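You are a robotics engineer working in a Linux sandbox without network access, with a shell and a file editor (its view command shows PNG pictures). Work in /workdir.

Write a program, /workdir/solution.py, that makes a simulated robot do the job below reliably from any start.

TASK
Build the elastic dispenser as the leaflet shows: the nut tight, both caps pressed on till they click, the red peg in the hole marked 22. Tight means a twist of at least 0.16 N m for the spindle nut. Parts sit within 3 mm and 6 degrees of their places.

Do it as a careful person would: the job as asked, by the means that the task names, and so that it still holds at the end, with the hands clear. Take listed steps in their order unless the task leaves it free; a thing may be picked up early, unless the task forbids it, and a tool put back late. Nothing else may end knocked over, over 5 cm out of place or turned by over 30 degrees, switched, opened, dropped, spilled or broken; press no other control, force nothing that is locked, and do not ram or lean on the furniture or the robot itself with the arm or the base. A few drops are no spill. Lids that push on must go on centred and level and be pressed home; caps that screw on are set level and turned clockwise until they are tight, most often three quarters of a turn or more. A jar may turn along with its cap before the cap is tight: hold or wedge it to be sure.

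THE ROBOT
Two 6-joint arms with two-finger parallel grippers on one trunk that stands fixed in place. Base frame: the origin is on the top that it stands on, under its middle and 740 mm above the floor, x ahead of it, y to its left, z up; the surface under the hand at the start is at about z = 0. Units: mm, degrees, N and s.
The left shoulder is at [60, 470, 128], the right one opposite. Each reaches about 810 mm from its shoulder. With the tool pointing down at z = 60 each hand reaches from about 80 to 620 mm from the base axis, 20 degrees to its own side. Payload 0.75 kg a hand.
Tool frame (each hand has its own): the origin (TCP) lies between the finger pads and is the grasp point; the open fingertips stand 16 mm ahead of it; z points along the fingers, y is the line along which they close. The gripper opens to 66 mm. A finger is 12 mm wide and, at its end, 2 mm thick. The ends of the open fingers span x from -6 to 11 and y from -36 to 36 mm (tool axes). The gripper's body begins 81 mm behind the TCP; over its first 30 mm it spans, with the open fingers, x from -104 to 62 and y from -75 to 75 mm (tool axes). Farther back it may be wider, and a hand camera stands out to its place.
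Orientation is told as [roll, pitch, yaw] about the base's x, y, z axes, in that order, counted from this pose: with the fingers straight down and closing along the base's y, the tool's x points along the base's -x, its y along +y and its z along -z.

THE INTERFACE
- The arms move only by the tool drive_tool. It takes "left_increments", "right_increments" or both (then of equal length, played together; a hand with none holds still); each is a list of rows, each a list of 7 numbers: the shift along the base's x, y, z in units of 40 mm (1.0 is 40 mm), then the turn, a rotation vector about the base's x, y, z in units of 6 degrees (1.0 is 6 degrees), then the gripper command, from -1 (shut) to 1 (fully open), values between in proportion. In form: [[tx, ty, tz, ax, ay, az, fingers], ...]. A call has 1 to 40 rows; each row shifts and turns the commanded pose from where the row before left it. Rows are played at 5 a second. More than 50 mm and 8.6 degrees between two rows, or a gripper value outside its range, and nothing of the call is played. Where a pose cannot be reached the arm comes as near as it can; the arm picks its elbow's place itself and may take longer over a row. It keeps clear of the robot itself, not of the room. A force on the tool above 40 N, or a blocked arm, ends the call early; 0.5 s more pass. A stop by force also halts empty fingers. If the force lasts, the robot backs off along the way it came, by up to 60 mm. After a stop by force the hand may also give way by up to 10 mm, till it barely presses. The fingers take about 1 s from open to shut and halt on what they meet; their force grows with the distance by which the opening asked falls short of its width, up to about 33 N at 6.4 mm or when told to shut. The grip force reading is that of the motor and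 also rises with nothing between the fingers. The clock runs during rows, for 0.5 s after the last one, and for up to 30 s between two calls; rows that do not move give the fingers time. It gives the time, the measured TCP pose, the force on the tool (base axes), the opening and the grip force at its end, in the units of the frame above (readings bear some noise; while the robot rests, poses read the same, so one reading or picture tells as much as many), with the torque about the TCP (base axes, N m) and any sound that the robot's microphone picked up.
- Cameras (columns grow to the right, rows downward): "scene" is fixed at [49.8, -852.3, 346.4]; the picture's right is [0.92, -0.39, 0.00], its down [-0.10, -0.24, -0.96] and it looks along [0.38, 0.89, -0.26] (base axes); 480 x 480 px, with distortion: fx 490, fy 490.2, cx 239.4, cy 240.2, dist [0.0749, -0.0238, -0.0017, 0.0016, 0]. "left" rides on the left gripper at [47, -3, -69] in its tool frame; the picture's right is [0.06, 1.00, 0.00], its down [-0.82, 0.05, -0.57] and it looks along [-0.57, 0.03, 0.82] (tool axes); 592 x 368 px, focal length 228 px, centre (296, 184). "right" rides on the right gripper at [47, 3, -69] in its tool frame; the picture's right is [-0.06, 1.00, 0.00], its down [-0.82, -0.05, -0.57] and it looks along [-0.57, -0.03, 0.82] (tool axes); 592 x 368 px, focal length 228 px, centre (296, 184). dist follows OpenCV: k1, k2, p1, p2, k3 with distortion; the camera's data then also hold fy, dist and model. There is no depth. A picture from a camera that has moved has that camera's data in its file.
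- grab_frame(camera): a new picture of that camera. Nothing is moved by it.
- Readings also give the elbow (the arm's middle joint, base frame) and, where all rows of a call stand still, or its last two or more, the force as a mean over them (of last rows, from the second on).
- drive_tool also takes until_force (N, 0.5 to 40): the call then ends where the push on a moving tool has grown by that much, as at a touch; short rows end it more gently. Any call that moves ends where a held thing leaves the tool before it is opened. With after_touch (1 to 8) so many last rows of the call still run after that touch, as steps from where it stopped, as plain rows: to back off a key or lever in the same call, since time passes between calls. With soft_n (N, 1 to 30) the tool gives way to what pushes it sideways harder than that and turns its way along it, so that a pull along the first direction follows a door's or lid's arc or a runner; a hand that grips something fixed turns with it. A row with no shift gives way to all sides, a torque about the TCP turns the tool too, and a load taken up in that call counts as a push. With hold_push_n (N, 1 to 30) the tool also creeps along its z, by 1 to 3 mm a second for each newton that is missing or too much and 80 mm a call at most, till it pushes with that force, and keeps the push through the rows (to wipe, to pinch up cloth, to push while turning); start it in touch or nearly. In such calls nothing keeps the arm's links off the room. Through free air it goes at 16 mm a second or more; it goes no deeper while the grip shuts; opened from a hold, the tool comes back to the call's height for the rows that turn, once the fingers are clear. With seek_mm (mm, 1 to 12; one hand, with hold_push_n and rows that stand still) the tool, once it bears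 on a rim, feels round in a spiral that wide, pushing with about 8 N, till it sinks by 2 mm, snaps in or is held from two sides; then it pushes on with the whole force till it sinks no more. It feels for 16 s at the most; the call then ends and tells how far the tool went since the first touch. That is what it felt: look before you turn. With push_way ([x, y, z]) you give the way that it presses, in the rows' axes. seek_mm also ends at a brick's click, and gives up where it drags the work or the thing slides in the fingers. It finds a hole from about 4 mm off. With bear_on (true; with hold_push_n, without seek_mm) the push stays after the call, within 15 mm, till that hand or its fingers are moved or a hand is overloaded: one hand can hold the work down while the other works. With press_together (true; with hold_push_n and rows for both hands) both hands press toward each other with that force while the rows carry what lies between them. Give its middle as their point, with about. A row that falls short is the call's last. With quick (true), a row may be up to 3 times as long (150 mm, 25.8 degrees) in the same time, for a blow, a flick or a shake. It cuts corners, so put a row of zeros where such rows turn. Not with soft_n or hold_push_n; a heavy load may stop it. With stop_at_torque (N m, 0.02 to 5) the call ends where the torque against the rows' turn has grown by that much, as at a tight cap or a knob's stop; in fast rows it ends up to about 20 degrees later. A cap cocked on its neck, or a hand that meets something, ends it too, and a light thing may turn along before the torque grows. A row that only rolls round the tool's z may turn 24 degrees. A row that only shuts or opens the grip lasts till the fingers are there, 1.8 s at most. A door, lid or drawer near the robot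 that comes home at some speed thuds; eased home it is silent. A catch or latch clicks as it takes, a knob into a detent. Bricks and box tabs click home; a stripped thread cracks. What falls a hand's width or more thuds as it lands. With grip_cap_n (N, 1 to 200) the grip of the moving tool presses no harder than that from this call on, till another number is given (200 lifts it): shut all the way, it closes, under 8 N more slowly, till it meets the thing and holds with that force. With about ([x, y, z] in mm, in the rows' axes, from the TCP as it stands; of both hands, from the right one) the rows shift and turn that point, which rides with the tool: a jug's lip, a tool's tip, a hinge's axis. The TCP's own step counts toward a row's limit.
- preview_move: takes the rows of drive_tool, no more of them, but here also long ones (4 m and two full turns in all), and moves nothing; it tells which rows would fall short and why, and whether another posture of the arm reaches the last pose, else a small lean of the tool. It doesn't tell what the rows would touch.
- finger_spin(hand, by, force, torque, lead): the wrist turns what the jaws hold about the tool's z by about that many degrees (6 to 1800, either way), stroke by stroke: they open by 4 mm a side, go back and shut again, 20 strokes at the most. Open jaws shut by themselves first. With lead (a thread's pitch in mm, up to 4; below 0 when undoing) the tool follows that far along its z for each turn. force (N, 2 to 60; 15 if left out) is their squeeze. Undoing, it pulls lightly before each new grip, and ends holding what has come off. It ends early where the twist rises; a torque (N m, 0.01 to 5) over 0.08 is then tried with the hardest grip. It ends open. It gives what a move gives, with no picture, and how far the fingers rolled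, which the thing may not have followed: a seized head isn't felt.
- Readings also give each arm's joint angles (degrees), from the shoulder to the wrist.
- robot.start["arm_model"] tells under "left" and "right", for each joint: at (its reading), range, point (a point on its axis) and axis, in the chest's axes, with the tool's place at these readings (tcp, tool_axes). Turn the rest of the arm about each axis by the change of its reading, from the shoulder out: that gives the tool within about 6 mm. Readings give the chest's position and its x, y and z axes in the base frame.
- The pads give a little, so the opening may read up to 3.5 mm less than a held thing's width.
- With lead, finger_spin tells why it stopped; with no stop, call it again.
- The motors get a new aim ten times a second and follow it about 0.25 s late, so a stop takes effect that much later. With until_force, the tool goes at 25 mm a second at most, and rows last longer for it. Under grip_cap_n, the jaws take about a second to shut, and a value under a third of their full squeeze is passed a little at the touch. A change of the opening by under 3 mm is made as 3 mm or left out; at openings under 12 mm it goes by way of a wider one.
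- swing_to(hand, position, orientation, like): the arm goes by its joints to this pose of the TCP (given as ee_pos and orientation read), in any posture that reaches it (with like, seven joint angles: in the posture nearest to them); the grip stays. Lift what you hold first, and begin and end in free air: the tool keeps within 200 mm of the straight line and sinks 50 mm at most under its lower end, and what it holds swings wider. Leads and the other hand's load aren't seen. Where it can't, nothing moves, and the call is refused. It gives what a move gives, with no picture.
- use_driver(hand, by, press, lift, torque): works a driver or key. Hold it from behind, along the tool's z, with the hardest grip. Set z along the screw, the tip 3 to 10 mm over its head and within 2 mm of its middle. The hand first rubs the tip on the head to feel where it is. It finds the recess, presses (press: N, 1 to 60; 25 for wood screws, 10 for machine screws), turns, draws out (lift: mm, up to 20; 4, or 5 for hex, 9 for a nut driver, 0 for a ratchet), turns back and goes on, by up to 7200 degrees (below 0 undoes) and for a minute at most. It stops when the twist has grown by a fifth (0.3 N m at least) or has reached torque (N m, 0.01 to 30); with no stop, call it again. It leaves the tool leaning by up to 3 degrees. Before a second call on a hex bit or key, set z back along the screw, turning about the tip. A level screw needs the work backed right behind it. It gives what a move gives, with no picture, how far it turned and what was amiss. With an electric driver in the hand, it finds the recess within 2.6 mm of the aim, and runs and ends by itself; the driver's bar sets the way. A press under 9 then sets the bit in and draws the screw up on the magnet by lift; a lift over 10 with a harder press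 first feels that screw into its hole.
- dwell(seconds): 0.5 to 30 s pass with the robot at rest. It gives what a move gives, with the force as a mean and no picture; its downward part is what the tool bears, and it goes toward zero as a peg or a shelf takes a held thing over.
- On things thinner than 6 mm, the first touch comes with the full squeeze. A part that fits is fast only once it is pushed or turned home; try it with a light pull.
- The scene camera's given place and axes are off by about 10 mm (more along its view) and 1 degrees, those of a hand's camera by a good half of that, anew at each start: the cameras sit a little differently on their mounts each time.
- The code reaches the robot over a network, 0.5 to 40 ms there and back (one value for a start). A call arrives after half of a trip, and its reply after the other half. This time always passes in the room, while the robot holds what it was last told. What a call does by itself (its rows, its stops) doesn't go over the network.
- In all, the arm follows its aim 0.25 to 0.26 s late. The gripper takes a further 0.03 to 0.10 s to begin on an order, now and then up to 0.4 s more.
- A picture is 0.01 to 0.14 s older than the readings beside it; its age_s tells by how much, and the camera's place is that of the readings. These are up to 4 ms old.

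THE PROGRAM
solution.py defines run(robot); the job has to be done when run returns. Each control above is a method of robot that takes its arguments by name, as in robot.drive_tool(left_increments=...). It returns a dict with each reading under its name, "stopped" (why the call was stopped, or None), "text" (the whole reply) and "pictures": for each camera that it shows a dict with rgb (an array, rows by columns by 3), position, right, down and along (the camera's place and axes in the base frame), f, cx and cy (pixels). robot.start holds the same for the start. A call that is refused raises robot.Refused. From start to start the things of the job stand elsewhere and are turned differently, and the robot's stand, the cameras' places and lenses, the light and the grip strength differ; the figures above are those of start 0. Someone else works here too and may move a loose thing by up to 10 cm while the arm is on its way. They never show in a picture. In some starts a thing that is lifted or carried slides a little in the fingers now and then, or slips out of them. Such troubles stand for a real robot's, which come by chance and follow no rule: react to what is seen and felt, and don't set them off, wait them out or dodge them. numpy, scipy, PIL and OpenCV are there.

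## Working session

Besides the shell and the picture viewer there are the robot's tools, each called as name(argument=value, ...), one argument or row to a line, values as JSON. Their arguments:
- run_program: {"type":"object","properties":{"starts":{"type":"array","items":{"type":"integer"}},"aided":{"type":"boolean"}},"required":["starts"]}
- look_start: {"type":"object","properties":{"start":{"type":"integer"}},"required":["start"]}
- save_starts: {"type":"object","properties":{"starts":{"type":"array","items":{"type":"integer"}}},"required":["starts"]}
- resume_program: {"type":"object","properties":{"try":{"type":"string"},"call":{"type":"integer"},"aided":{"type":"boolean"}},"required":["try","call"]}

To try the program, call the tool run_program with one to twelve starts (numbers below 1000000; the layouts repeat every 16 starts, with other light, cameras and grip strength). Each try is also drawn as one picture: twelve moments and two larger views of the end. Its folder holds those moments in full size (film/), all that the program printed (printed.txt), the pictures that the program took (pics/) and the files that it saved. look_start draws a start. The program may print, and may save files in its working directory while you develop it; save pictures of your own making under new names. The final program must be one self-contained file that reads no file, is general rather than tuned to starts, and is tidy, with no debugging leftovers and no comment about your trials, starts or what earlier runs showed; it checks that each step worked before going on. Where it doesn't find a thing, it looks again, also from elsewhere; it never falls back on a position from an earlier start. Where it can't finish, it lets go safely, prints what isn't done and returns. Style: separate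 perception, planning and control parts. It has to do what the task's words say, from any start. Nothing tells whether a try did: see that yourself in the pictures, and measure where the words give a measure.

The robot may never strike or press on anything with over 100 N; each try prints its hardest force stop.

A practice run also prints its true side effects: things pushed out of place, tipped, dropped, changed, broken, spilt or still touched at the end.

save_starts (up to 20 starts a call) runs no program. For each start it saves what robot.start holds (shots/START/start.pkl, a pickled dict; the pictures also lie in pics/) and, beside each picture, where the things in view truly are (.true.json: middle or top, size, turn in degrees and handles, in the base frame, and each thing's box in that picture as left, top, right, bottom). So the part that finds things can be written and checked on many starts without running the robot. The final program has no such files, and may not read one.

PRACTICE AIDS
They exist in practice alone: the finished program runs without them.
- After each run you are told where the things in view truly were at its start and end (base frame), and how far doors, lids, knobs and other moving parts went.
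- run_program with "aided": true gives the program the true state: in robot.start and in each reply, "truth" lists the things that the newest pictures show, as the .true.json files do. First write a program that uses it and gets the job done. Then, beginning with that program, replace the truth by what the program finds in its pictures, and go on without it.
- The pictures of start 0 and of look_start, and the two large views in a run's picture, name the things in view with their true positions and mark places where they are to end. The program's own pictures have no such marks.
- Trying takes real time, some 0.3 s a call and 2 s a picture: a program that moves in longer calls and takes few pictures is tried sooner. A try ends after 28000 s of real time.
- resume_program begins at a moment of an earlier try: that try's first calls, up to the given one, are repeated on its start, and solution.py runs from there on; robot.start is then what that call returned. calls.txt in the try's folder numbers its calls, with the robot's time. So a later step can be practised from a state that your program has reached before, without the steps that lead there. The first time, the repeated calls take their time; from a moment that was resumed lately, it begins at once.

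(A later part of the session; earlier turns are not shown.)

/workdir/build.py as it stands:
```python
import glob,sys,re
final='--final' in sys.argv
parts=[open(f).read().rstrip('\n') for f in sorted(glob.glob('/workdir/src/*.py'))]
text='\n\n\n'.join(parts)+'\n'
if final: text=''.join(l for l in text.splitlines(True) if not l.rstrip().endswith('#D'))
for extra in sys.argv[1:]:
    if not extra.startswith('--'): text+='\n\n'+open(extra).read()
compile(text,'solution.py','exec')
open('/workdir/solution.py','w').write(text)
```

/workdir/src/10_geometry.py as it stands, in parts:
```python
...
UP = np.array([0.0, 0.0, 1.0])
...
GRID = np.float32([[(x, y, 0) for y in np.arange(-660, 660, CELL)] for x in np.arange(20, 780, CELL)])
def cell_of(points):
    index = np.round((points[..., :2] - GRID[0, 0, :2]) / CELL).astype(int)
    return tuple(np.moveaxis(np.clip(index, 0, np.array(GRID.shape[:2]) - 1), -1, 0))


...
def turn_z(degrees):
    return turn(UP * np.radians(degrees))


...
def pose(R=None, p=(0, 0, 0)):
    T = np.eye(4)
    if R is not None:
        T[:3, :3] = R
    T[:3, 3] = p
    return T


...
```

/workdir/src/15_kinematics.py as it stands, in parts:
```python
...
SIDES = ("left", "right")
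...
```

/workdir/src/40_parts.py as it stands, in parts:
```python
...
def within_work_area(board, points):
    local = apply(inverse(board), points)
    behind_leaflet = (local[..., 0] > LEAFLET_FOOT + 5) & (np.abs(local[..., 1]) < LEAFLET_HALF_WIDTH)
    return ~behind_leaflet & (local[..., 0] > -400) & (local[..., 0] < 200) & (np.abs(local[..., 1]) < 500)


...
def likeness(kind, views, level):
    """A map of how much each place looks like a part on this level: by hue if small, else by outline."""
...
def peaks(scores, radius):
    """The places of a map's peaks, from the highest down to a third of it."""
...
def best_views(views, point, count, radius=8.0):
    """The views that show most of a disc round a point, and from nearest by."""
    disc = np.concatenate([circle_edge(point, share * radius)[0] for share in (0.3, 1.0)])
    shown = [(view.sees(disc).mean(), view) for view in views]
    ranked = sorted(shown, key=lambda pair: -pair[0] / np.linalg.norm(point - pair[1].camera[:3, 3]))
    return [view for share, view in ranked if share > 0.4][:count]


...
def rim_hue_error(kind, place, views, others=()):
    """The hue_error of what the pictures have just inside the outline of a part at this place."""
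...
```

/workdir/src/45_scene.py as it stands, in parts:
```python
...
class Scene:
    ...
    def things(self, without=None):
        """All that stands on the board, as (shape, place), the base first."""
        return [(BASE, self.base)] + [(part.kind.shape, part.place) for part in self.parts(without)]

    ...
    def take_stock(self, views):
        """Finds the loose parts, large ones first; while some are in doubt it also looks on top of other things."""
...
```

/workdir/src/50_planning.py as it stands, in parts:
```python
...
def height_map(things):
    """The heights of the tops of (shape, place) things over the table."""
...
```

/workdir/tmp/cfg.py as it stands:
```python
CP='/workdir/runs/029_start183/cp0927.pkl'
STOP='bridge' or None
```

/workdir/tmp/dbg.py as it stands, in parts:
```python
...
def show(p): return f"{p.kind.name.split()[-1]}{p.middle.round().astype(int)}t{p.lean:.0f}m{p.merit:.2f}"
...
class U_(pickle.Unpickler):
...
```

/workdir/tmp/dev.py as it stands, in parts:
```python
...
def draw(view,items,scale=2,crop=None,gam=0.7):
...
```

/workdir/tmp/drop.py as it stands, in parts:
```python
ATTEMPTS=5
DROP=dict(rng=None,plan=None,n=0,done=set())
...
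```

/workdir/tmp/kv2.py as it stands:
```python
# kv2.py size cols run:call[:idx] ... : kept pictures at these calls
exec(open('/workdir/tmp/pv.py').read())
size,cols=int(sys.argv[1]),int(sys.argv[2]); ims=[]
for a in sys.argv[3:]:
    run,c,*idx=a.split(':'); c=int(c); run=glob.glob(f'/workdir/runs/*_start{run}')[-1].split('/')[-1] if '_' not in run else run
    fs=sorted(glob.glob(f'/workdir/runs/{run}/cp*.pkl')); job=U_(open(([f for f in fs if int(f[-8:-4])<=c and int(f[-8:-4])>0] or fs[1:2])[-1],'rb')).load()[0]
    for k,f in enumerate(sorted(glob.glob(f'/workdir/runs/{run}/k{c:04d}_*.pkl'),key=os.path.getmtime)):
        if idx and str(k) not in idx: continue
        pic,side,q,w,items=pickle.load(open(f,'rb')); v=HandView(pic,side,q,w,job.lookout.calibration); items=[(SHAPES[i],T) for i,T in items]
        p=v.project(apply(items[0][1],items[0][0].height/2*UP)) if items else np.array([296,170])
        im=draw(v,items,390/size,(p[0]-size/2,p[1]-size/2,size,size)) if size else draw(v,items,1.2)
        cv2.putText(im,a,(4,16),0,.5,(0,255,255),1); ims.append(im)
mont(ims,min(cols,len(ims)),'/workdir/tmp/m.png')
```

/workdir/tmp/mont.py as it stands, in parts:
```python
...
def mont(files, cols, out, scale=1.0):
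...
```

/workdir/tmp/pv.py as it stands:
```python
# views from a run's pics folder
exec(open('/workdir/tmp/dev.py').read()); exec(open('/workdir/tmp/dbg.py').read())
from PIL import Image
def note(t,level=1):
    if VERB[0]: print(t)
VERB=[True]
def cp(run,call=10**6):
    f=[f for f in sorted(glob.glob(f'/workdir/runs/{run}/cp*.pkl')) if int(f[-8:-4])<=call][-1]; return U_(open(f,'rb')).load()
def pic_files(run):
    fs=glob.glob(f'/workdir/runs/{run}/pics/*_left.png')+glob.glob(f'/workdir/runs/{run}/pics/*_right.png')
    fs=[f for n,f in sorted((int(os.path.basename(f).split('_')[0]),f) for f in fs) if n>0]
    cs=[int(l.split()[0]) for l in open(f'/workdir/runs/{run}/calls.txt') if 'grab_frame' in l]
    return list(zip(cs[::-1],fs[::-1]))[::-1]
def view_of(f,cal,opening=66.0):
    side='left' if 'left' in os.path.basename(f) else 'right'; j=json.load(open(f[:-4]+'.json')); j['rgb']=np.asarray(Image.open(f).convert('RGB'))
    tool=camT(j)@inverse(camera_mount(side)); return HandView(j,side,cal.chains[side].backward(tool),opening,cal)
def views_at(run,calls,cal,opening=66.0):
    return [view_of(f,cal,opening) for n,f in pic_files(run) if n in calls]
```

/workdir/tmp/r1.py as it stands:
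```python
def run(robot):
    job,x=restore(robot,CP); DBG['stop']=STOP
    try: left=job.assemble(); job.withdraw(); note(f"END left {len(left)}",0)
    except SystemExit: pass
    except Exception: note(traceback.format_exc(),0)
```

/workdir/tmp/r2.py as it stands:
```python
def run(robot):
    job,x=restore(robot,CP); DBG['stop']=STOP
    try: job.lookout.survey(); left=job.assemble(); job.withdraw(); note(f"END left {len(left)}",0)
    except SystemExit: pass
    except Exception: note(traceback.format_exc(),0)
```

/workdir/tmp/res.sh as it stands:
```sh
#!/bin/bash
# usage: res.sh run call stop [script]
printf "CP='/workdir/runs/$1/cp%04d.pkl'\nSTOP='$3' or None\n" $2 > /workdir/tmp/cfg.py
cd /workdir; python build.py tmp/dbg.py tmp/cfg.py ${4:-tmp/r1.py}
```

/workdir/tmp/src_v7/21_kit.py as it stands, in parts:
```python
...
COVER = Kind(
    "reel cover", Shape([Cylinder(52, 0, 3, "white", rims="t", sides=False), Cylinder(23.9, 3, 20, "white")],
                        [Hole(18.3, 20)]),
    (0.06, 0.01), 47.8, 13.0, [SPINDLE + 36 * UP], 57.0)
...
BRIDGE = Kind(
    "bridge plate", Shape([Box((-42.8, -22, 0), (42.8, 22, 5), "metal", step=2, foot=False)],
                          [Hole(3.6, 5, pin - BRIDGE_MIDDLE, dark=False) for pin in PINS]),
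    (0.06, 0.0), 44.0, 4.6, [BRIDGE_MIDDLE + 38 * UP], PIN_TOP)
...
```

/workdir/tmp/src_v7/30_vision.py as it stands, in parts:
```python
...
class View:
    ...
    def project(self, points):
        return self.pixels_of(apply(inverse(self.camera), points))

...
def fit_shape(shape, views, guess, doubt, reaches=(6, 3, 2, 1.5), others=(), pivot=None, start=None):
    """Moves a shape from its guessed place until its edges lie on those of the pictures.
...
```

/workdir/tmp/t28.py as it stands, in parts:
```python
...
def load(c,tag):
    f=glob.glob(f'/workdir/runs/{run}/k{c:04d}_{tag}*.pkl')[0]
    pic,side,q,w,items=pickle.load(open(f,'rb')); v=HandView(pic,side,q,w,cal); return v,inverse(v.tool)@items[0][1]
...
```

```bash
cd /workdir && export OMP_NUM_THREADS=1 OPENBLAS_NUM_THREADS=1 && cat > tmp/t32.py <<'E'
exec(open('/workdir/tmp/pv.py').read()); VERB[0]=False
for run in sys.argv[1:]:
    fs=sorted(glob.glob(f'/workdir/runs/{run}/cp*.pkl')); job=U_(open(fs[1],'rb')).load()[0]; L=job.lookout; sc=L.scene; sc.fitted=[]
    c=[int(l.split()[0]) for l in open(f'/workdir/runs/{run}/dbg.txt') if ' stock ' in l][0]
    pf=[(n,f) for n,f in pic_files(run) if n<=c]
    vs=[view_of(f,L.calibration) for side in SIDES for n,f in [x for x in pf if side in x[1]][6:]]
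    t=time.time(); sc.take_stock(vs); print(run,len(vs),f'{time.time()-t:.0f}s',' '.join(show(p) for p in sc.loose))
E
(python tmp/t32.py 034_start224 > tmp/a.txt & python tmp/t32.py 034_start225  > tmp/b.txt; wait); cat tmp/a.txt tmp/b.txt; grep -h stock runs/034_start224/dbg.txt runs/034_start225/dbg.txt | head -2; head -12 tmp/t7.py | cut -c1-200
```

```text
034_start224 12 58s turntable[200 260  33]t0m1.07 cover[ 465 -330   19]t1m1.07 plate[ 263 -233   24]t1m1.00 roll[494 328  27]t0m1.09 nut[ 383 -202   20]t3m1.13 washer[493 160  23]t1m0.91 roller[424 211  24]t1m1.12 roller[ 483 -126   22]t1m1.10 roller[ 492 -169   21]t0m1.07 cap[ 321 -336   21]t0m0.96 cap[ 328 -239   19]t1m0.91 peg[528  76  29]t0m0.97
034_start225 12 91s turntable[284 349  33]t1m1.05 cover[ 463 -207   20]t1m0.99 plate[ 266 -226   25]t1m0.96 roll[477 270  29]t1m1.06 nut[ 357 -171   18]t3m1.12 washer[504 162  23]t1m0.90 roller[496 -66  23]t1m1.11 roller[ 519 -116   22]t1m1.10 roller[504 -23  24]t1m0.94 cap[ 373 -367    9]t2m0.93 cap[ 376 -303   20]t1m0.91 peg[465  63  29]t1m0.72
50 stock turntable[199 261  32]t0m1.06 cover[ 465 -330   20]t1m1.07 plate[ 262 -233   26]t1m1.00 roll[493 329  27]t0m1.09 nut[ 383 -202   20]t3m1.13 washer[492 161  22]t1m0.91 roller[423 212  23]t1m1.12 roller[ 482 -126   22]t1m1.10 roller[ 491 -169   22]t0m1.07 cap[ 321 -336   21]t1m0.96 cap[ 327 -239   20]t1m0.93 peg[528  77  29]t0m0.97
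50 stock turntable[283 349  32]t1m1.06 cover[ 462 -208   21]t1m0.99 plate[ 266 -227   26]t1m0.94 roll[476 270  28]t1m1.06 nut[ 357 -172   19]t3m1.11 washer[503 162  22]t1m0.91 roller[496 -67  22]t2m1.12 roller[503 -23  23]t1m1.11 roller[ 519 -117   23]t1m1.09 cap[ 372 -367   11]t2m0.93 cap[ 375 -304   22]t1m0.89 peg[465  63  29]t1m0.91
exec(open('/workdir/tmp/pv.py').read()); VERB[0]=False
def upgrade(job):
    c=job.lookout.calibration
    for s in SIDES:
        if c.errors[s].size==12: c.errors[s]=np.r_[c.errors[s],np.zeros(6)].reshape(3,6)
    return job
if __name__=='__main__' and 'SKIP' not in globals():
  job=upgrade(cp('026_start101',97)[0]); L=job.lookout; sc=L.scene
  vs=[view_of(f,L.calibration) for c,f in pic_files('026_start101') if 14<c<27 or 39<c<=50]
  allowed=within_work_area(sc.board,GRID)
  sco=np.array([likeness(TURNTABLE,vs,l) for l in (12,0)]).max(0)*allowed
  for p in islice(peaks(sco,29),6):
```

```bash
cd /workdir && ls runs/029_start176/cp*; tail -2 runs/029_start176/calls.txt | cut -c1-100; c=$(ls runs/029_start176/cp* | tail -1 | sed 's/.*cp0*\([0-9]*\).pkl/\1/'); echo $c; bash tmp/res.sh 029_start176 $c "elastic roll" tmp/r2.py
```

```text
runs/029_start176/cp0000.pkl
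runs/029_start176/cp0066.pkl
runs/029_start176/cp0091.pkl
runs/029_start176/cp0247.pkl
246 650.9 s drive_tool
247 654.6 s drive_tool
247
```

resume_program(
  try="029_start176",
  call=247,
)

```text
start 176: the program ran to its end; ended at 820 s after 70 calls; force stops 0; side effects: none; picture: runs/035_start176/film.png
truly, at the start (base frame, mm): dispenser base middle [354.0, 21.0, 49.0], turned -90.0 degrees; brake washer middle [494.0, 156.0, 23.0], turned -90.0 degrees; reel turntable middle [203.0, 261.0, 33.0], turned 77.0 degrees; elastic roll middle [498.0, 324.0, 29.0], turned -114.0 degrees; reel cover middle [456.0, -335.0, 22.0], turned 14.0 degrees; guide roller middle [486.0, -175.0, 24.0], turned -4.0 degrees; guide roller middle [426.0, 208.0, 24.0], turned -87.0 degrees; guide roller middle [478.0, -132.0, 24.0], turned -94.0 degrees; bridge plate middle [255.0, -233.0, 27.0], turned -90.0 degrees; length peg middle [529.0, 70.0, 30.0], turned -141.0 degrees; spindle nut middle [378.0, -206.0, 20.0], turned -179.0 degrees; pin cap middle [312.0, -338.0, 21.0], turned 111.0 degrees; pin cap middle [320.0, -242.0, 21.0], turned -32.0 degrees; red scrunchie middle [360.0, 464.0, 14.0], its own corners [[337.0, 480.0, 14.0], [340.0, 444.0, 13.0], [384.0, 446.0, 13.0], [383.0, 480.0, 14.0]], 71% lying open; ribbon reel middle [450.0, 464.0, 15.0], turned -90.0 degrees; dispenser kit board middle [479.0, 21.0, 14.0], turned -90.0 degrees
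truly, at the end (base frame, mm): dispenser base middle [354.0, 21.0, 49.0], turned -90.0 degrees; reel turntable middle [372.0, 112.0, 53.0], turned -28.0 degrees; elastic roll middle [498.0, 324.0, 29.0], turned -114.0 degrees; reel cover middle [456.0, -335.0, 22.0], turned 14.0 degrees; guide roller middle [486.0, -175.0, 24.0], turned -4.0 degrees; guide roller middle [426.0, 208.0, 24.0], turned -87.0 degrees; guide roller middle [478.0, -132.0, 24.0], turned -94.0 degrees; bridge plate middle [255.0, -233.0, 27.0], turned -90.0 degrees; length peg middle [529.0, 70.0, 30.0], turned -141.0 degrees; spindle nut middle [378.0, -206.0, 20.0], turned -179.0 degrees; pin cap middle [312.0, -338.0, 21.0], turned 111.0 degrees; pin cap middle [320.0, -242.0, 21.0], turned -32.0 degrees; dispenser kit board middle [479.0, 21.0, 14.0], turned -90.0 degrees; teal scrunchie middle [235.0, -408.0, 14.0], its own corners [[222.0, -383.0, 15.0], [211.0, -425.0, 13.0], [255.0, -428.0, 13.0], [248.0, -382.0, 14.0]], 71% lying open; small dish middle [235.0, -450.0, 5.0], turned -90.0 degrees; brown hair claw middle [235.0, -492.0, 19.0], turned -82.0 degrees
```

```bash
cd /workdir && sed -e 's/^PROB=.*/PROB=(.15,.1,.75); PROB_BIG=(.7,.15,.15)/' -e 's/^ATTEMPTS=5/ATTEMPTS=6/' tmp/drop.py > tmp/drop2.py && cp -r src tmp/src_v8 && python build.py tmp/dbg.py tmp/drop2.py && cat tmp/sm.py | head -30
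```

```text
import sys,re,glob
for d in sorted(sum((glob.glob(f'/workdir/runs/{a}*') for a in sys.argv[1:]),[])):
    L=open(d+'/dbg.txt').read().splitlines()
    tw=[float(re.search(r'twist (\S+)',l)[1]) for l in L if ' q6 ' in l][-3:]
    seats=[(m[1],float(m[2]),float(m[3])) for l in L for m in [re.search(r'seat (\w+)\[.*m(\S+) \[.* (\S+?) *\]$',l)] if m]
    last={}
    for k,m,h in seats: last[k]=h
    f=lambda pat:[float(m[1]) for l in L for m in [re.search(pat,l)] if m]
    big=max([abs(float(x)) for l in L for m in [re.search(r'F\[(.*?)\]',l)] if m for x in m[1].split()])
    print(d.split('/')[-1],'twist',tw,'snaps',sum('snap' in l for l in L),'sounds',set(re.findall(r"heard: (\w+)",' '.join(L)))-{'snap'},'miss',sum(' missed' in l for l in L),'hov',sum(' hover [' in l for l in L),'relay',sum('final False' in l for l in L),
      f"| minmerit seat {min(m for k,m,h in seats):.2f} insp {min([x for x in f(r'inspect .*m(\S+)$') if x>0]):.2f} above {min([x for x in f(r'above .*m(\S+) moved') if x>0]):.2f} fing {min(f(r'in fingers s(\S+)')):.2f} base {min(f(r'base near s(\S+)')):.2f} | h {max(last.values()):.1f} F{big:.0f} cpu {f(r'cpu (\d+)')[-1]:.0f}")
    for l in L:
        if 'TROUBLE' in l: print('     ',l[:110])
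```

run_program(
  starts=[232,233,235,237,238,239],
)

```text
start 232: the program ran to its end; ended at 2359 s after 1129 calls; force stops 0; side effects: none; picture: runs/036_start232/film.png
truly, at the start (base frame, mm): dispenser base middle [360.0, -20.0, 49.0], turned -90.0 degrees; brake washer middle [500.0, 115.0, 23.0], turned -90.0 degrees; reel turntable middle [247.0, 281.0, 33.0], turned -49.0 degrees; elastic roll middle [446.0, 265.0, 29.0], turned 28.0 degrees; reel cover middle [468.0, -304.0, 22.0], turned 170.0 degrees; guide roller middle [490.0, 58.0, 24.0], turned 88.0 degrees; guide roller middle [327.0, 177.0, 24.0], turned -24.0 degrees; guide roller middle [469.0, -60.0, 24.0], turned 151.0 degrees; bridge plate middle [263.0, -275.0, 27.0], turned -90.0 degrees; length peg middle [518.0, -66.0, 30.0], turned -44.0 degrees; spindle nut middle [325.0, -257.0, 20.0], turned 89.0 degrees; pin cap middle [308.0, -329.0, 21.0], turned -73.0 degrees; pin cap middle [305.0, -397.0, 9.0], turned -112.0 degrees; dispenser kit board middle [485.0, -20.0, 14.0], turned -90.0 degrees; red scrunchie middle [360.0, 414.0, 14.0], its own corners [[337.0, 430.0, 14.0], [340.0, 394.0, 13.0], [384.0, 396.0, 13.0], [383.0, 430.0, 14.0]], 71% lying open; ribbon reel middle [450.0, 414.0, 15.0], turned -90.0 degrees
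truly, at the end (base frame, mm): dispenser base middle [361.0, -20.0, 49.0], turned -90.0 degrees; reel turntable middle [379.0, 69.0, 52.0], turned -124.0 degrees; elastic roll middle [378.0, 68.0, 53.0], turned 5.0 degrees; reel cover middle [378.0, 68.0, 59.0], turned -109.0 degrees; guide roller middle [394.0, -96.0, 38.0], turned 118.0 degrees; guide roller middle [372.0, -126.0, 38.0], turned -61.0 degrees; guide roller middle [373.0, -65.0, 38.0], turned -157.0 degrees; bridge plate middle [383.0, -96.0, 53.0], turned -90.0 degrees; length peg middle [308.0, -105.0, 45.0], turned -24.0 degrees; spindle nut middle [379.0, 70.0, 83.0], turned 137.0 degrees; pin cap middle [372.0, -65.0, 65.0], turned -54.0 degrees; pin cap middle [373.0, -125.0, 66.0], turned -152.0 degrees; teal scrunchie middle [235.0, -458.0, 14.0], its own corners [[222.0, -433.0, 15.0], [211.0, -475.0, 13.0], [255.0, -478.0, 13.0], [248.0, -432.0, 14.0]], 71% lying open; small dish middle [235.0, -500.0, 5.0], turned -90.0 degrees; brown hair claw middle [235.0, -542.0, 19.0], turned -82.0 degrees; red scrunchie middle [360.0, 414.0, 14.0], its own corners [[337.0, 430.0, 14.0], [340.0, 394.0, 13.0], [384.0, 396.0, 13.0], [383.0, 430.0, 14.0]], 71% lying open
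brake washer: the left arm was stopped: TEST DROP
turntable: the left arm was stopped: TEST DROP
elastic roll: the left arm was stopped: TEST DROP
reel cover: the right arm was stopped: TEST DROP
spindle nut: the right arm was stopped: TEST DROP
guide roller: the right arm was stopped: TEST DROP
bridge plate: the right arm was stopped: TEST DROP
END left 0

start 233: the program ran to its end; ended at 1641 s after 615 calls; force stops 0; side effects: none; picture: runs/036_start233/film.png
truly, at the start (base frame, mm): dispenser base middle [352.0, 53.0, 49.0], turned -86.0 degrees; brake washer middle [499.0, 154.0, 23.0], turned -91.0 degrees; reel turntable middle [180.0, 239.0, 30.0], turned 82.0 degrees; elastic roll middle [382.0, 317.0, 29.0], turned -24.0 degrees; reel cover middle [456.0, -335.0, 22.0], turned 108.0 degrees; guide roller middle [529.0, 80.0, 24.0], turned -172.0 degrees; guide roller middle [496.0, 42.0, 24.0], turned -91.0 degrees; guide roller middle [472.0, -51.0, 24.0], turned 124.0 degrees; bridge plate middle [255.0, -232.0, 27.0], turned -91.0 degrees; length peg middle [519.0, -160.0, 30.0], turned 47.0 degrees; spindle nut middle [348.0, -179.0, 20.0], turned -91.0 degrees; pin cap middle [308.0, -337.0, 21.0], turned -42.0 degrees; pin cap middle [348.0, -319.0, 21.0], turned -14.0 degrees; dispenser kit board middle [482.0, 19.0, 14.0], turned -91.0 degrees; dispenser leaflet middle [666.0, 15.0, 145.0], turned -91.0 degrees; teal scrunchie middle [235.0, -408.0, 14.0], its own corners [[222.0, -383.0, 15.0], [211.0, -425.0, 13.0], [255.0, -428.0, 13.0], [248.0, -382.0, 14.0]], 71% lying open
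truly, at the end (base frame, mm): dispenser base middle [352.0, 53.0, 49.0], turned -86.0 degrees; reel turntable middle [364.0, 144.0, 52.0], turned 53.0 degrees; elastic roll middle [363.0, 143.0, 53.0], turned -42.0 degrees; reel cover middle [456.0, -335.0, 22.0], turned 108.0 degrees; guide roller middle [529.0, 80.0, 24.0], turned -172.0 degrees; guide roller middle [496.0, 42.0, 24.0], turned -91.0 degrees; guide roller middle [472.0, -51.0, 24.0], turned 124.0 degrees; bridge plate middle [255.0, -232.0, 27.0], turned -91.0 degrees; length peg middle [519.0, -160.0, 30.0], turned 47.0 degrees; spindle nut middle [348.0, -179.0, 20.0], turned -91.0 degrees; pin cap middle [308.0, -337.0, 21.0], turned -42.0 degrees; pin cap middle [348.0, -319.0, 21.0], turned -14.0 degrees; teal scrunchie middle [235.0, -408.0, 14.0], its own corners [[222.0, -383.0, 15.0], [211.0, -425.0, 13.0], [255.0, -428.0, 13.0], [248.0, -382.0, 14.0]], 71% lying open; brown hair claw middle [235.0, -492.0, 19.0], turned -82.0 degrees; small dish middle [235.0, -450.0, 5.0], turned -90.0 degrees; red scrunchie middle [360.0, 464.0, 14.0], its own corners [[337.0, 480.0, 14.0], [340.0, 444.0, 13.0], [384.0, 446.0, 13.0], [383.0, 480.0, 14.0]], 71% lying open
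brake washer: the left arm was stopped: TEST DROP
turntable: the left arm was stopped: TEST DROP
elastic roll: neither arm reaches the place
elastic roll: the left arm was stopped: TEST DROP
elastic roll: neither arm reaches the place
reel cover: no reel cover was found
reel cover: neither arm reaches the place
reel cover: neither arm reaches the place
reel cover: neither arm reaches the place
reel cover: neither arm reaches the place
reel cover: neither arm reaches the place
END left 9

start 235: the program ran to its end; ended at 1814 s after 751 calls; force stops 0; side effects: none; picture: runs/036_start235/film.png
truly, at the start (base frame, mm): dispenser base middle [351.0, -25.0, 49.0], turned -91.0 degrees; brake washer middle [494.0, 107.0, 23.0], turned -91.0 degrees; reel turntable middle [278.0, 255.0, 33.0], turned -103.0 degrees; elastic roll middle [447.0, 268.0, 29.0], turned 92.0 degrees; reel cover middle [504.0, -336.0, 22.0], turned 93.0 degrees; guide roller middle [489.0, 164.0, 24.0], turned 179.0 degrees; guide roller middle [524.0, -203.0, 24.0], turned 144.0 degrees; guide roller middle [519.0, -68.0, 24.0], turned 153.0 degrees; bridge plate middle [249.0, -278.0, 27.0], turned -91.0 degrees; length peg middle [498.0, -112.0, 30.0], turned 92.0 degrees; spindle nut middle [335.0, -271.0, 20.0], turned 138.0 degrees; pin cap middle [307.0, -357.0, 21.0], turned -70.0 degrees; pin cap middle [345.0, -378.0, 21.0], turned -133.0 degrees; teal scrunchie middle [235.0, -458.0, 14.0], its own corners [[222.0, -433.0, 15.0], [211.0, -475.0, 13.0], [255.0, -478.0, 13.0], [248.0, -432.0, 14.0]], 71% lying open; satin scarf middle [483.0, -567.0, 19.0], its own corners [[441.0, -500.0, 0.0], [405.0, -634.0, 0.0], [609.0, -685.0, 5.0], [561.0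, -456.0, 0.0]], 33% lying open; small dish middle [235.0, -500.0, 5.0], turned -90.0 degrees
truly, at the end (base frame, mm): dispenser base middle [351.0, -25.0, 49.0], turned -91.0 degrees; reel turntable middle [371.0, 65.0, 52.0], turned -10.0 degrees; elastic roll middle [372.0, 64.0, 53.0], turned -5.0 degrees; reel cover middle [371.0, 65.0, 59.0], turned -176.0 degrees; guide roller middle [489.0, 164.0, 24.0], turned 179.0 degrees; guide roller middle [524.0, -203.0, 24.0], turned 144.0 degrees; guide roller middle [519.0, -68.0, 24.0], turned 153.0 degrees; bridge plate middle [249.0, -278.0, 27.0], turned -91.0 degrees; length peg middle [498.0, -112.0, 30.0], turned 92.0 degrees; spindle nut middle [371.0, 64.0, 82.0], turned -100.0 degrees; pin cap middle [307.0, -357.0, 21.0], turned -70.0 degrees; pin cap middle [345.0, -378.0, 21.0], turned -133.0 degrees; teal scrunchie middle [235.0, -458.0, 14.0], its own corners [[222.0, -433.0, 15.0], [211.0, -475.0, 13.0], [255.0, -478.0, 13.0], [248.0, -432.0, 14.0]], 71% lying open; small dish middle [235.0, -500.0, 5.0], turned -90.0 degrees; brown hair claw middle [235.0, -542.0, 19.0], turned -82.0 degrees; red scrunchie middle [360.0, 414.0, 14.0], its own corners [[337.0, 430.0, 14.0], [340.0, 394.0, 13.0], [384.0, 396.0, 13.0], [383.0, 430.0, 14.0]], 71% lying open
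brake washer: the left arm was stopped: TEST DROP
turntable: the left arm was stopped: TEST DROP
elastic roll: the left arm was stopped: TEST DROP
reel cover: the right arm was stopped: TEST DROP
spindle nut: the right arm was stopped: TEST DROP
spindle nut: the spindle nut is not where it was
spindle nut: the spindle nut is not where it was
spindle nut: the spindle nut is not down on its seat
spindle nut: the spindle nut is not down on its seat
spindle nut: the spindle nut is not down on its seat
END left 8

start 237: the program ran to its end; ended at 2292 s after 1073 calls; force stops 0; side effects: none; picture: runs/036_start237/film.png
truly, at the start (base frame, mm): dispenser base middle [360.0, -20.0, 49.0], turned -90.0 degrees; brake washer middle [500.0, 115.0, 23.0], turned -90.0 degrees; reel turntable middle [248.0, 246.0, 33.0], turned 145.0 degrees; elastic roll middle [443.0, 326.0, 29.0], turned 91.0 degrees; reel cover middle [527.0, -336.0, 22.0], turned 83.0 degrees; guide roller middle [490.0, -75.0, 24.0], turned 130.0 degrees; guide roller middle [481.0, -25.0, 24.0], turned 5.0 degrees; guide roller middle [536.0, 47.0, 24.0], turned -19.0 degrees; bridge plate middle [263.0, -275.0, 27.0], turned -90.0 degrees; length peg middle [449.0, -225.0, 30.0], turned -43.0 degrees; spindle nut middle [343.0, -226.0, 20.0], turned -90.0 degrees; pin cap middle [336.0, -287.0, 21.0], turned 115.0 degrees; pin cap middle [322.0, -321.0, 21.0], turned -38.0 degrees; dispenser kit board middle [485.0, -20.0, 14.0], turned -90.0 degrees; teal scrunchie middle [235.0, -458.0, 14.0], its own corners [[223.0, -433.0, 15.0], [211.0, -475.0, 13.0], [255.0, -478.0, 13.0], [248.0, -432.0, 14.0]], 71% lying open; dispenser leaflet middle [669.0, -20.0,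 145.0], turned -90.0 degrees
truly, at the end (base frame, mm): dispenser base middle [360.0, -20.0, 49.0], turned -90.0 degrees; reel turntable middle [379.0, 70.0, 52.0], turned 148.0 degrees; elastic roll middle [378.0, 70.0, 53.0], turned 69.0 degrees; reel cover middle [377.0, 70.0, 59.0], turned -105.0 degrees; guide roller middle [394.0, -95.0, 38.0], turned 169.0 degrees; guide roller middle [372.0, -65.0, 38.0], turned 54.0 degrees; guide roller middle [372.0, -126.0, 38.0], turned -100.0 degrees; bridge plate middle [383.0, -95.0, 53.0], turned -90.0 degrees; length peg middle [307.0, -105.0, 45.0], turned -13.0 degrees; spindle nut middle [378.0, 70.0, 83.0], turned -122.0 degrees; pin cap middle [372.0, -65.0, 65.0], turned 133.0 degrees; pin cap middle [372.0, -126.0, 66.0], turned -18.0 degrees; teal scrunchie middle [235.0, -458.0, 14.0], its own corners [[223.0, -433.0, 15.0], [211.0, -475.0, 13.0], [255.0, -478.0, 13.0], [248.0, -432.0, 14.0]], 71% lying open; small dish middle [235.0, -500.0, 5.0], turned -90.0 degrees; brown hair claw middle [235.0, -542.0, 19.0], turned -82.0 degrees; red scrunchie middle [360.0, 414.0, 14.0], its own corners [[337.0, 430.0, 14.0], [340.0, 394.0, 13.0], [384.0, 397.0, 13.0], [383.0, 430.0, 14.0]], 71% lying open
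brake washer: the left arm was stopped: TEST DROP
turntable: the left arm was stopped: TEST DROP
elastic roll: the left arm was stopped: TEST DROP
reel cover: the right arm was stopped: TEST DROP
spindle nut: the right arm was stopped: TEST DROP
spindle nut: the spindle nut is not where it was
bridge plate: the right arm was stopped: TEST DROP
END left 0

start 238: the program ran to its end; ended at 2316 s after 1109 calls; force stops 0; side effects: none; picture: runs/036_start238/film.png
truly, at the start (base frame, mm): dispenser base middle [360.0, 30.0, 49.0], turned -90.0 degrees; brake washer middle [500.0, 165.0, 23.0], turned -90.0 degrees; reel turntable middle [249.0, 367.0, 33.0], turned -122.0 degrees; elastic roll middle [399.0, 306.0, 29.0], turned 14.0 degrees; reel cover middle [439.0, -287.0, 22.0], turned 172.0 degrees; guide roller middle [500.0, 95.0, 24.0], turned -90.0 degrees; guide roller middle [483.0, 20.0, 24.0], turned 92.0 degrees; guide roller middle [508.0, -46.0, 24.0], turned 12.0 degrees; bridge plate middle [263.0, -225.0, 27.0], turned -90.0 degrees; length peg middle [460.0, -149.0, 30.0], turned -12.0 degrees; spindle nut middle [355.0, -170.0, 20.0], turned -90.0 degrees; pin cap middle [309.0, -266.0, 21.0], turned -109.0 degrees; pin cap middle [345.0, -266.0, 21.0], turned 43.0 degrees; dispenser kit board middle [485.0, 30.0, 14.0], turned -90.0 degrees; teal scrunchie middle [235.0, -408.0, 14.0], its own corners [[222.0, -383.0, 15.0], [211.0, -425.0, 13.0], [255.0, -428.0, 13.0], [248.0, -382.0, 14.0]], 71% lying open; dispenser leaflet middle [669.0, 30.0, 145.0], turned -90.0 degrees
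truly, at the end (base frame, mm): dispenser base middle [360.0, 30.0, 49.0], turned -90.0 degrees; reel turntable middle [378.0, 120.0, 52.0], turned -137.0 degrees; elastic roll middle [377.0, 119.0, 53.0], turned -6.0 degrees; reel cover middle [377.0, 119.0, 59.0], turned 69.0 degrees; guide roller middle [372.0, -76.0, 38.0], turned -90.0 degrees; guide roller middle [372.0, -15.0, 38.0], turned 83.0 degrees; guide roller middle [394.0, -45.0, 38.0], turned 32.0 degrees; bridge plate middle [383.0, -45.0, 53.0], turned -90.0 degrees; length peg middle [307.0, -55.0, 45.0], turned 9.0 degrees; spindle nut middle [378.0, 120.0, 83.0], turned -96.0 degrees; pin cap middle [372.0, -75.0, 65.0], turned -129.0 degrees; pin cap middle [372.0, -15.0, 66.0], turned 73.0 degrees; teal scrunchie middle [235.0, -408.0, 14.0], its own corners [[222.0, -383.0, 15.0], [211.0, -425.0, 13.0], [255.0, -428.0, 13.0], [248.0, -382.0, 14.0]], 71% lying open; small dish middle [235.0, -450.0, 5.0], turned -90.0 degrees; brown hair claw middle [235.0, -492.0, 19.0], turned -82.0 degrees; red scrunchie middle [360.0, 464.0, 14.0], its own corners [[337.0, 480.0, 14.0], [340.0, 444.0, 13.0], [384.0, 446.0, 13.0], [383.0, 480.0, 14.0]], 71% lying open
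brake washer: the left arm was stopped: TEST DROP
turntable: the left arm was stopped: TEST DROP
reel cover: the right arm was stopped: TEST DROP
spindle nut: the right arm was stopped: TEST DROP
bridge plate: the right arm was stopped: TEST DROP
pin cap: the right arm was stopped: TEST DROP
END left 0

start 239: the program ran to its end; ended at 1415 s after 557 calls; force stops 0; side effects: none; picture: runs/036_start239/film.png
truly, at the start (base frame, mm): dispenser base middle [356.0, -30.0, 49.0], turned -91.0 degrees; brake washer middle [499.0, 102.0, 23.0], turned -91.0 degrees; reel turntable middle [279.0, 270.0, 33.0], turned -79.0 degrees; elastic roll middle [416.0, 261.0, 29.0], turned -80.0 degrees; reel cover middle [431.0, -320.0, 22.0], turned 91.0 degrees; guide roller middle [413.0, 147.0, 24.0], turned 89.0 degrees; guide roller middle [401.0, -225.0, 24.0], turned -26.0 degrees; guide roller middle [522.0, -126.0, 24.0], turned -7.0 degrees; bridge plate middle [253.0, -282.0, 27.0], turned -91.0 degrees; length peg middle [494.0, -233.0, 30.0], turned 17.0 degrees; spindle nut middle [326.0, -279.0, 20.0], turned 33.0 degrees; pin cap middle [315.0, -400.0, 9.0], turned 37.0 degrees; pin cap middle [325.0, -365.0, 21.0], turned -18.0 degrees; dispenser kit board middle [481.0, -32.0, 14.0], turned -91.0 degrees; teal scrunchie middle [235.0, -458.0, 14.0], its own corners [[222.0, -433.0, 15.0], [211.0, -475.0, 13.0], [255.0, -478.0, 13.0], [248.0, -432.0, 14.0]], 71% lying open; small dish middle [235.0, -500.0, 5.0], turned -90.0 degrees
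truly, at the end (base frame, mm): dispenser base middle [355.0, -30.0, 49.0], turned -91.0 degrees; reel turntable middle [376.0, 60.0, 52.0], turned -151.0 degrees; elastic roll middle [376.0, 62.0, 53.0], turned -107.0 degrees; reel cover middle [376.0, 62.0, 59.0], turned 179.0 degrees; guide roller middle [413.0, 147.0, 24.0], turned 89.0 degrees; guide roller middle [401.0, -225.0, 24.0], turned -26.0 degrees; guide roller middle [522.0, -126.0, 24.0], turned -7.0 degrees; bridge plate middle [253.0, -282.0, 27.0], turned -91.0 degrees; length peg middle [494.0, -233.0, 30.0], turned 17.0 degrees; spindle nut middle [369.0, 68.0, 87.0], turned 29.0 degrees; pin cap middle [315.0, -400.0, 9.0], turned 37.0 degrees; pin cap middle [325.0, -365.0, 21.0], turned -18.0 degrees; teal scrunchie middle [235.0, -458.0, 14.0], its own corners [[222.0, -433.0, 15.0], [211.0, -475.0, 13.0], [255.0, -478.0, 13.0], [248.0, -432.0, 14.0]], 71% lying open; small dish middle [235.0, -500.0, 5.0], turned -90.0 degrees; brown hair claw middle [235.0, -542.0, 19.0], turned -82.0 degrees; red scrunchie middle [360.0, 414.0, 14.0], its own corners [[337.0, 430.0, 14.0], [340.0, 394.0, 13.0], [384.0, 396.0, 13.0], [383.0, 430.0, 14.0]], 71% lying open
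brake washer: the left arm was stopped: TEST DROP
elastic roll: the left arm was stopped: TEST DROP
elastic roll: the elastic roll is not where it was
spindle nut: the right arm was stopped: TEST DROP
spindle nut: the spindle nut is not where it was
spindle nut: the spindle nut is not where it was
spindle nut: the spindle nut is not where it was
spindle nut: the spindle nut is not where it was
spindle nut: the spindle nut is not where it was
END left 8
```

```bash
cd /workdir && grep "DROP \|TROUBLE\|stock\|inspect\|plan" runs/036_start233/dbg.txt | cut -c1-260 | sed -n 9,32p; echo; awk '$1>=380' runs/036_start235/dbg.txt | grep "DROP \|TROUBLE\|stock\|inspect\|plan\|seat\|stroke" | cut -c1-110 | tail -42; echo; grep "DROP \|TROUBLE\|stock\|inspect\|plan\|seat\|above" runs/036_start239/dbg.txt | cut -c1-110 | tail -22
```

```text
143 inspect turntable[186 237  30]t10m1.08
143 plan left final True tilt 1 cost 1.4
155 DROP turntable call 2 row 14/19 at [365. 149. 141.]
155 TROUBLE the left arm was stopped: TEST DROP
183 stock plate[ 259 -235   26]t1m0.85 nut[ 352 -182   19]t4m1.11 roller[501  38  24]t1m1.10 roller[534  76  24]t0m1.09 roller[476 -54  24]t1m1.09 cap[ 351 -322   19]t0m0.89 cap[ 311 -340   19]t1m0.83 peg[ 523 -163   28]t2m0.95 turntable[334 163  85]t29m0.83 c
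192 inspect turntable[333 164  84]t34m1.04
192 plan left final True tilt 14 cost 3.2
233 inspect roll[389 314  28]t0m1.03
233 TROUBLE neither arm reaches the place
261 stock roll[389 314  28]t1m1.12 nut[ 352 -181   19]t4m1.12 roller[501  38  23]t1m1.12 roller[534  76  23]t0m1.10 roller[476 -54  23]t0m1.07 peg[ 523 -163   28]t2m0.95 cover[392 309  31]t19m0.68 plate[ 222 -429   10]t3m0.53 cap[ 350 -321   22]t1m0.73 cap[360
270 inspect roll[389 314  29]t1m1.02
286 inspect roll[407 321  29]t0m1.01
302 inspect roll[430 322  28]t1m1.09
302 plan left final True tilt 1 cost 2.3
313 DROP elastic roll call 2 row 3/17 at [421. 307. 137.]
313 TROUBLE the left arm was stopped: TEST DROP
341 stock nut[ 351 -181   19]t5m1.10 roller[501  38  24]t0m1.12 roller[534  76  24]t1m1.11 roller[477 -54  21]t1m1.09 peg[ 523 -163   28]t2m0.96 cover[425 323  35]t14m0.70 plate[ 560 -135   57]t8m0.54 roll[432 322  27]t1m1.11 cap[ 310 -340   21]t1m0.86 cap[ 35
350 inspect roll[431 321  28]t2m1.11
350 TROUBLE neither arm reaches the place
378 stock plate[ 259 -235   26]t0m0.79 roll[431 321  28]t1m1.11 nut[ 352 -182   19]t5m1.11 roller[501  38  24]t1m1.10 roller[476 -54  23]t0m1.10 roller[534  76  23]t1m1.08 cap[ 351 -322   20]t0m0.86 cap[ 310 -340   21]t1m0.84 peg[ 523 -164   28]t2m0.98
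387 inspect roll[431 322  28]t1m1.06
387 plan left final True tilt 1 cost 2.2
426 TROUBLE no reel cover was found
454 stock nut[ 352 -182   18]t4m1.12 roller[476 -54  22]t0m1.10 roller[501  38  23]t1m1.08 roller[534  76  23]t0m1.07 peg[ 523 -163   28]t2m0.97 cover[ 459 -338   20]t1m0.69 cover[364 142  62]t19m0.57 plate[ 222 -429   10]t4m0.54 cap[347 125  55]t90m0.65 cap[ 

384 inspect cover[ 511 -337   20]t1m1.09
384 plan right final True tilt 23 cost 3.9
419 seat cover[373  63  58]t1m1.05 [-0.4  0.3  0.2]
424 inspect nut[ 338 -272   20]t2m1.05
424 plan right final True tilt 22 cost 3.4
435 DROP spindle nut call 2 row 26/35 at [368.  18. 128.]
435 TROUBLE the right arm was stopped: TEST DROP
463 stock plate[ 251 -280   26]t0m0.99 roller[491 163  22]t1m1.11 roller[520 -69  24]t1m1.10 roller[ 526 -203 
467 seat None None
472 inspect nut[364 -37  29]t5m0.91
472 plan left final True tilt 12 cost 3.1
501 seat nut[373  63  84]t7m0.41 [0.5 0.8 2.6]
513 TROUBLE the spindle nut is not where it was
541 stock plate[ 252 -280   26]t1m1.00 roller[490 163  23]t0m1.12 roller[521 -69  24]t1m1.11 roller[ 526 -203 
546 seat None None
550 inspect nut[449 411   8]t8m0.00
550 TROUBLE the spindle nut is not where it was
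578 stock plate[ 252 -280   26]t0m1.00 roller[490 163  23]t0m1.11 roller[521 -69  24]t0m1.07 roller[ 527 -203 
583 seat None None
587 inspect nut[373  63  76]t3m0.74
587 plan left final True tilt 3 cost 0.6
615 seat None None
615 TROUBLE the spindle nut is not down on its seat
643 stock plate[ 251 -280   27]t0m1.00 roller[ 526 -203   23]t0m1.10 roller[490 163  23]t1m1.09 roller[521 -69
648 seat None None
652 inspect nut[373  62  75]t5m0.69
652 plan left final True tilt 5 cost 0.7
678 seat None None
678 TROUBLE the spindle nut is not down on its seat
706 stock plate[ 252 -280   26]t1m1.00 roller[490 163  23]t0m1.12 roller[ 527 -203   23]t1m1.06 roller[521 -69
711 seat None None
715 inspect nut[373  63  75]t1m0.75
715 plan left final True tilt 1 cost 0.5
747 seat None None
747 TROUBLE the spindle nut is not down on its seat

369 DROP spindle nut call 3 row 2/5 at [377.  59. 120.]
369 TROUBLE the right arm was stopped: TEST DROP
397 stock plate[ 257 -284   26]t0m1.00 roller[421 143  24]t0m1.11 roller[ 406 -228   23]t0m1.10 roller[ 528 -1
401 seat None None
405 inspect nut[372  27  34]t4m0.00
405 TROUBLE the spindle nut is not where it was
433 stock plate[ 257 -284   27]t1m1.00 roller[ 406 -228   23]t0m1.12 roller[421 143  23]t1m1.10 roller[ 528 -1
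438 seat None None
442 inspect nut[380  63  82]t41m0.00
442 TROUBLE the spindle nut is not where it was
470 stock plate[ 257 -284   26]t1m1.00 roller[ 529 -131   21]t1m1.11 roller[ 406 -228   22]t1m1.11 roller[421 
475 seat None None
479 inspect nut[375  66  86]t26m0.00
479 TROUBLE the spindle nut is not where it was
507 stock plate[ 257 -284   26]t0m1.00 roller[ 406 -228   23]t0m1.10 roller[421 143  23]t0m1.09 roller[ 528 -1
512 seat None None
516 inspect nut[386  66  68]t7m0.00
516 TROUBLE the spindle nut is not where it was
544 stock plate[ 257 -284   27]t1m1.00 roller[ 529 -131   21]t0m1.13 roller[ 406 -228   22]t1m1.11 roller[421 
549 seat None None
553 inspect nut[380  63  82]t42m0.00
553 TROUBLE the spindle nut is not where it was
```

```bash
cd /workdir && export OMP_NUM_THREADS=1 OPENBLAS_NUM_THREADS=1 && grep "stock" runs/036_start233/dbg.txt | sed 's/ \(roller\|cap\|peg\|nut\)\[[^]]*\]t[0-9]*m[0-9.]*//g' | cut -c1-200; grep "base s" runs/036_start233/dbg.txt | head -4 | cut -c1-200; grep misfits runs/036_start233/dbg.txt; ls runs/036_start235/k0[4-7]* | xargs -n1 basename | tr '\n' ' '; python tmp/kv2.py 110 4 036_start235:501 036_start235:546 036_start235:615 036_start239:442
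```

```text
50 stock turntable[186 237  30]t10m1.05 plate[ 259 -234   26]t2m0.80 roll[389 314  28]t1m1.12 washer[505 150  22]t2m0.90 cover[384 317  34]t15m0.70
92 stock turntable[186 236  32]t10m1.08 roll[389 314  28]t1m1.03 washer[505 150  22]t1m0.88 plate[ 557 -135   58]t1m0.57
183 stock plate[ 259 -235   26]t1m0.85 turntable[334 163  85]t29m0.83 cover[390 309  31]t20m0.70 roll[389 314  28]t0m1.13
261 stock roll[389 314  28]t1m1.12 cover[392 309  31]t19m0.68 plate[ 222 -429   10]t3m0.53
341 stock cover[425 323  35]t14m0.70 plate[ 560 -135   57]t8m0.54 roll[432 322  27]t1m1.11
378 stock plate[ 259 -235   26]t0m0.79 roll[431 321  28]t1m1.11
454 stock cover[ 459 -338   20]t1m0.69 cover[364 142  62]t19m0.57 plate[ 222 -429   10]t4m0.54
491 stock plate[ 260 -234   26]t2m0.75 cover[367 141  39]t2m0.73
528 stock plate[ 259 -234   25]t1m0.87 cover[368 140  57]t23m0.58
565 stock plate[ 260 -235   25]t3m0.76 cover[369 141  42]t1m0.78
602 stock cover[364 143  35]t11m0.91 plate[ 558 -135   59]t8m0.55
50 base s0.98 n823 [-0.1 -0.2  0.5] s0.98 n630 [ 0.  -0.1  0.3] s0.96 n648 [-0.1 -0.1  0.2] s0.92 n444 [ 0.  -0.2  0. ]
92 base s0.98 n758 [0.1 0.  0.7] s0.94 n604 [ 0.1 -0.1  0.6] s0.95 n603 [-0.1 -0.2  0.3] s0.98 n444 [ 0.2  0.3 -0.1]
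97 base s0.92 n394 [-0.1  0.  -0. ] s0.95 n394 [-0.2 -0.  -0.6]
139 base s0.94 n452 [ 0.3  0.2 -0.3] s0.90 n389 [ 0.1  0.  -0.5]
13 misfits [1.5 0.7 0.7 1.1 0.8 0.7] [0.6]
38 misfits [1.6 0.6 0.5 1.3 0.9 0.8 1.4 0.5 1.2 0.8 0.7 1.5 1.2 1.6] [0.6 0.5]
k0412_down24.pkl k0419_seat25.pkl k0419_seat26.pkl k0467_seat27.pkl k0467_seat28.pkl k0485_sight29.pkl k0488_sight30.pkl k0495_down31.pkl k0501_seat32.pkl k0501_seat33.pkl k0513_miss34.pkl k0546_seat35.pkl k0546_seat36.pkl k0550_miss37.pkl k0550_miss38.pkl k0583_seat39.pkl k0583_seat40.pkl k0599_sight41.pkl k0602_sight42.pkl k0609_down43.pkl k0615_seat44.pkl k0615_seat45.pkl k0648_seat46.pkl k0648_seat47.pkl k0664_sight48.pkl k0672_down49.pkl k0678_seat50.pkl k0678_seat51.pkl k0711_seat52.pkl k0711_seat53.pkl k0727_sight54.pkl k0730_sight55.pkl k0733_sight56.pkl k0741_down57.pkl k0747_seat58.pkl k0747_seat59.pkl 
```

View /workdir/tmp/m.png

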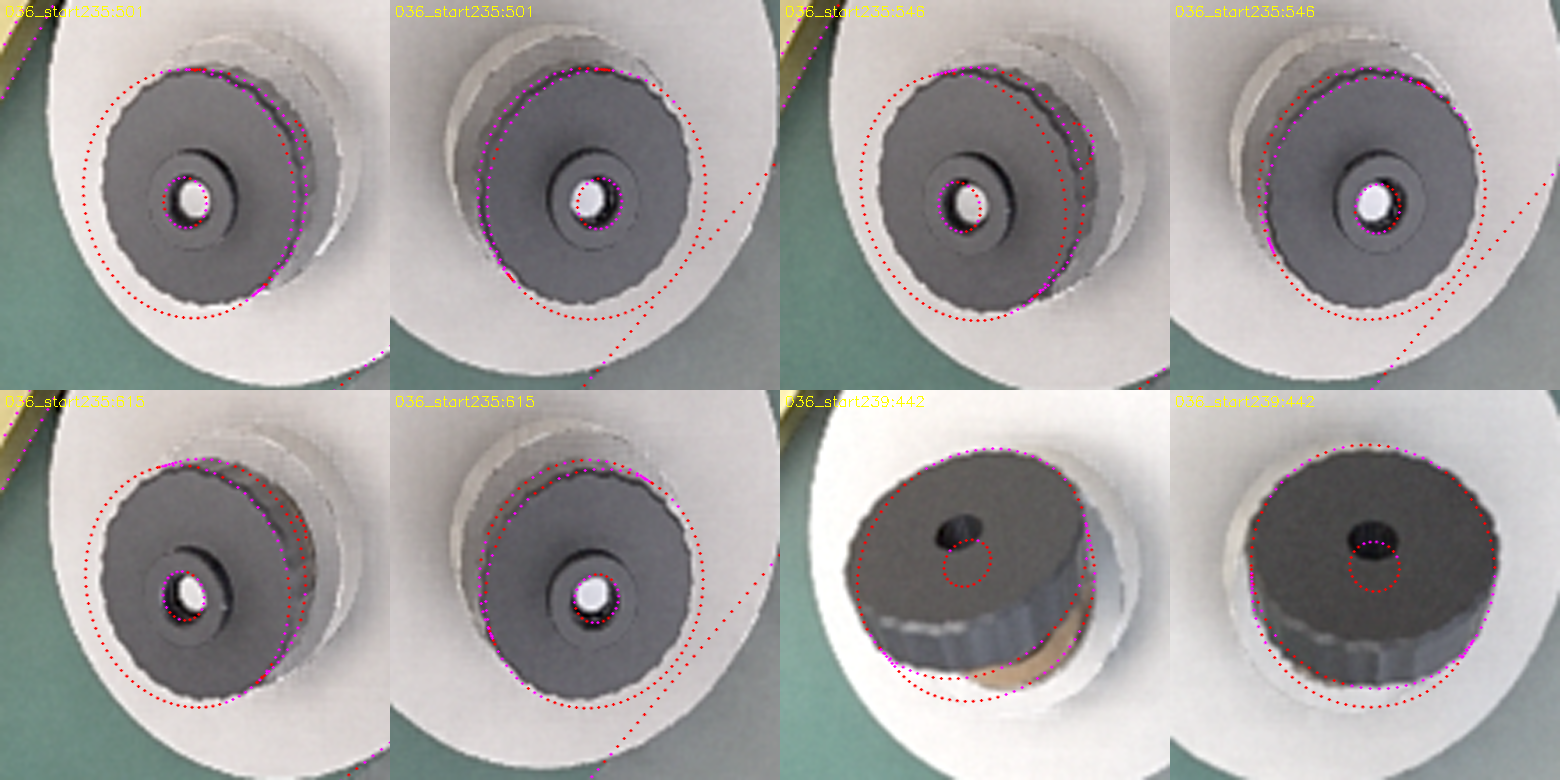

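```bash
cd /workdir && export OMP_NUM_THREADS=1 OPENBLAS_NUM_THREADS=1 && cat > tmp/t33.py <<'E'
exec(open('/workdir/tmp/pv.py').read()); VERB[0]=False
run='036_start233'
fs=sorted(glob.glob(f'/workdir/runs/{run}/cp*.pkl')); job=U_(open(fs[1],'rb')).load()[0]; L=job.lookout; sc=L.scene; sc.fitted=[]; sc.loose=[]
pf=[(n,f) for n,f in pic_files(run) if n<=50]
vs=[view_of(f,L.calibration) for side in SIDES for n,f in [x for x in pf if side in x[1]][6:]]
kind=COVER; area=within_work_area(sc.board,GRID)&(height_map(sc.things())==0)
scores=np.array([likeness(kind,vs,l)*area for l in (12,0)])
for p in islice(peaks(scores.max(0),8+.4*52),7): print('  ',p,scores[(slice(None),*cell_of(p))])
ims=[]
for kind,pt in ((COVER,(459,-338,12)),(BRIDGE,(259,-234,24))):
  g=pose(turn_z(-91),pt); near=best_views(vs,g[:3,3]+10*UP,2,52)
  f=fit_shape(kind.shape,near,g,(6,6,8,4,4,20),(8,5,3,2,1.5),sc.things()); print(f.support,f.count,rim_hue_error(kind,f.place,near,sc.things()),f.place[:3,3],L.calibration.greys)
  for v in near:
    q=v.project(g[:3,3]); ims.append(draw(v,[(kind.shape,f.place)],2.6,(q[0]-70,q[1]-70,140,140),1.0))
mont(ims,4,'/workdir/tmp/m.png')
E
python tmp/t33.py
```

```text
   [190. 236.   0.] [0.51 0.32]
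   [386. 316.   0.] [0.42 0.29]
   [ 420. -482.    0.] [0.28 0.11]
   [366. 486.   0.] [0.23 0.28]
   [360. 434.   0.] [0.27 0.19]
   [ 458. -338.    0.] [0.27 0.12]
   [454. 466.   0.] [0.21 0.25]
0.44412607449856734 310 0.16579158358510487 [ 459.49 -339.53    8.67] {'left': array([5.3 , 5.31, 5.28]), 'right': array([5.54, 5.58, 5.56])}
0.7876543209876543 319 0.1314722258469154 [ 260.13 -234.54   22.76] {'left': array([5.3 , 5.31, 5.28]), 'right': array([5.54, 5.58, 5.56])}
```

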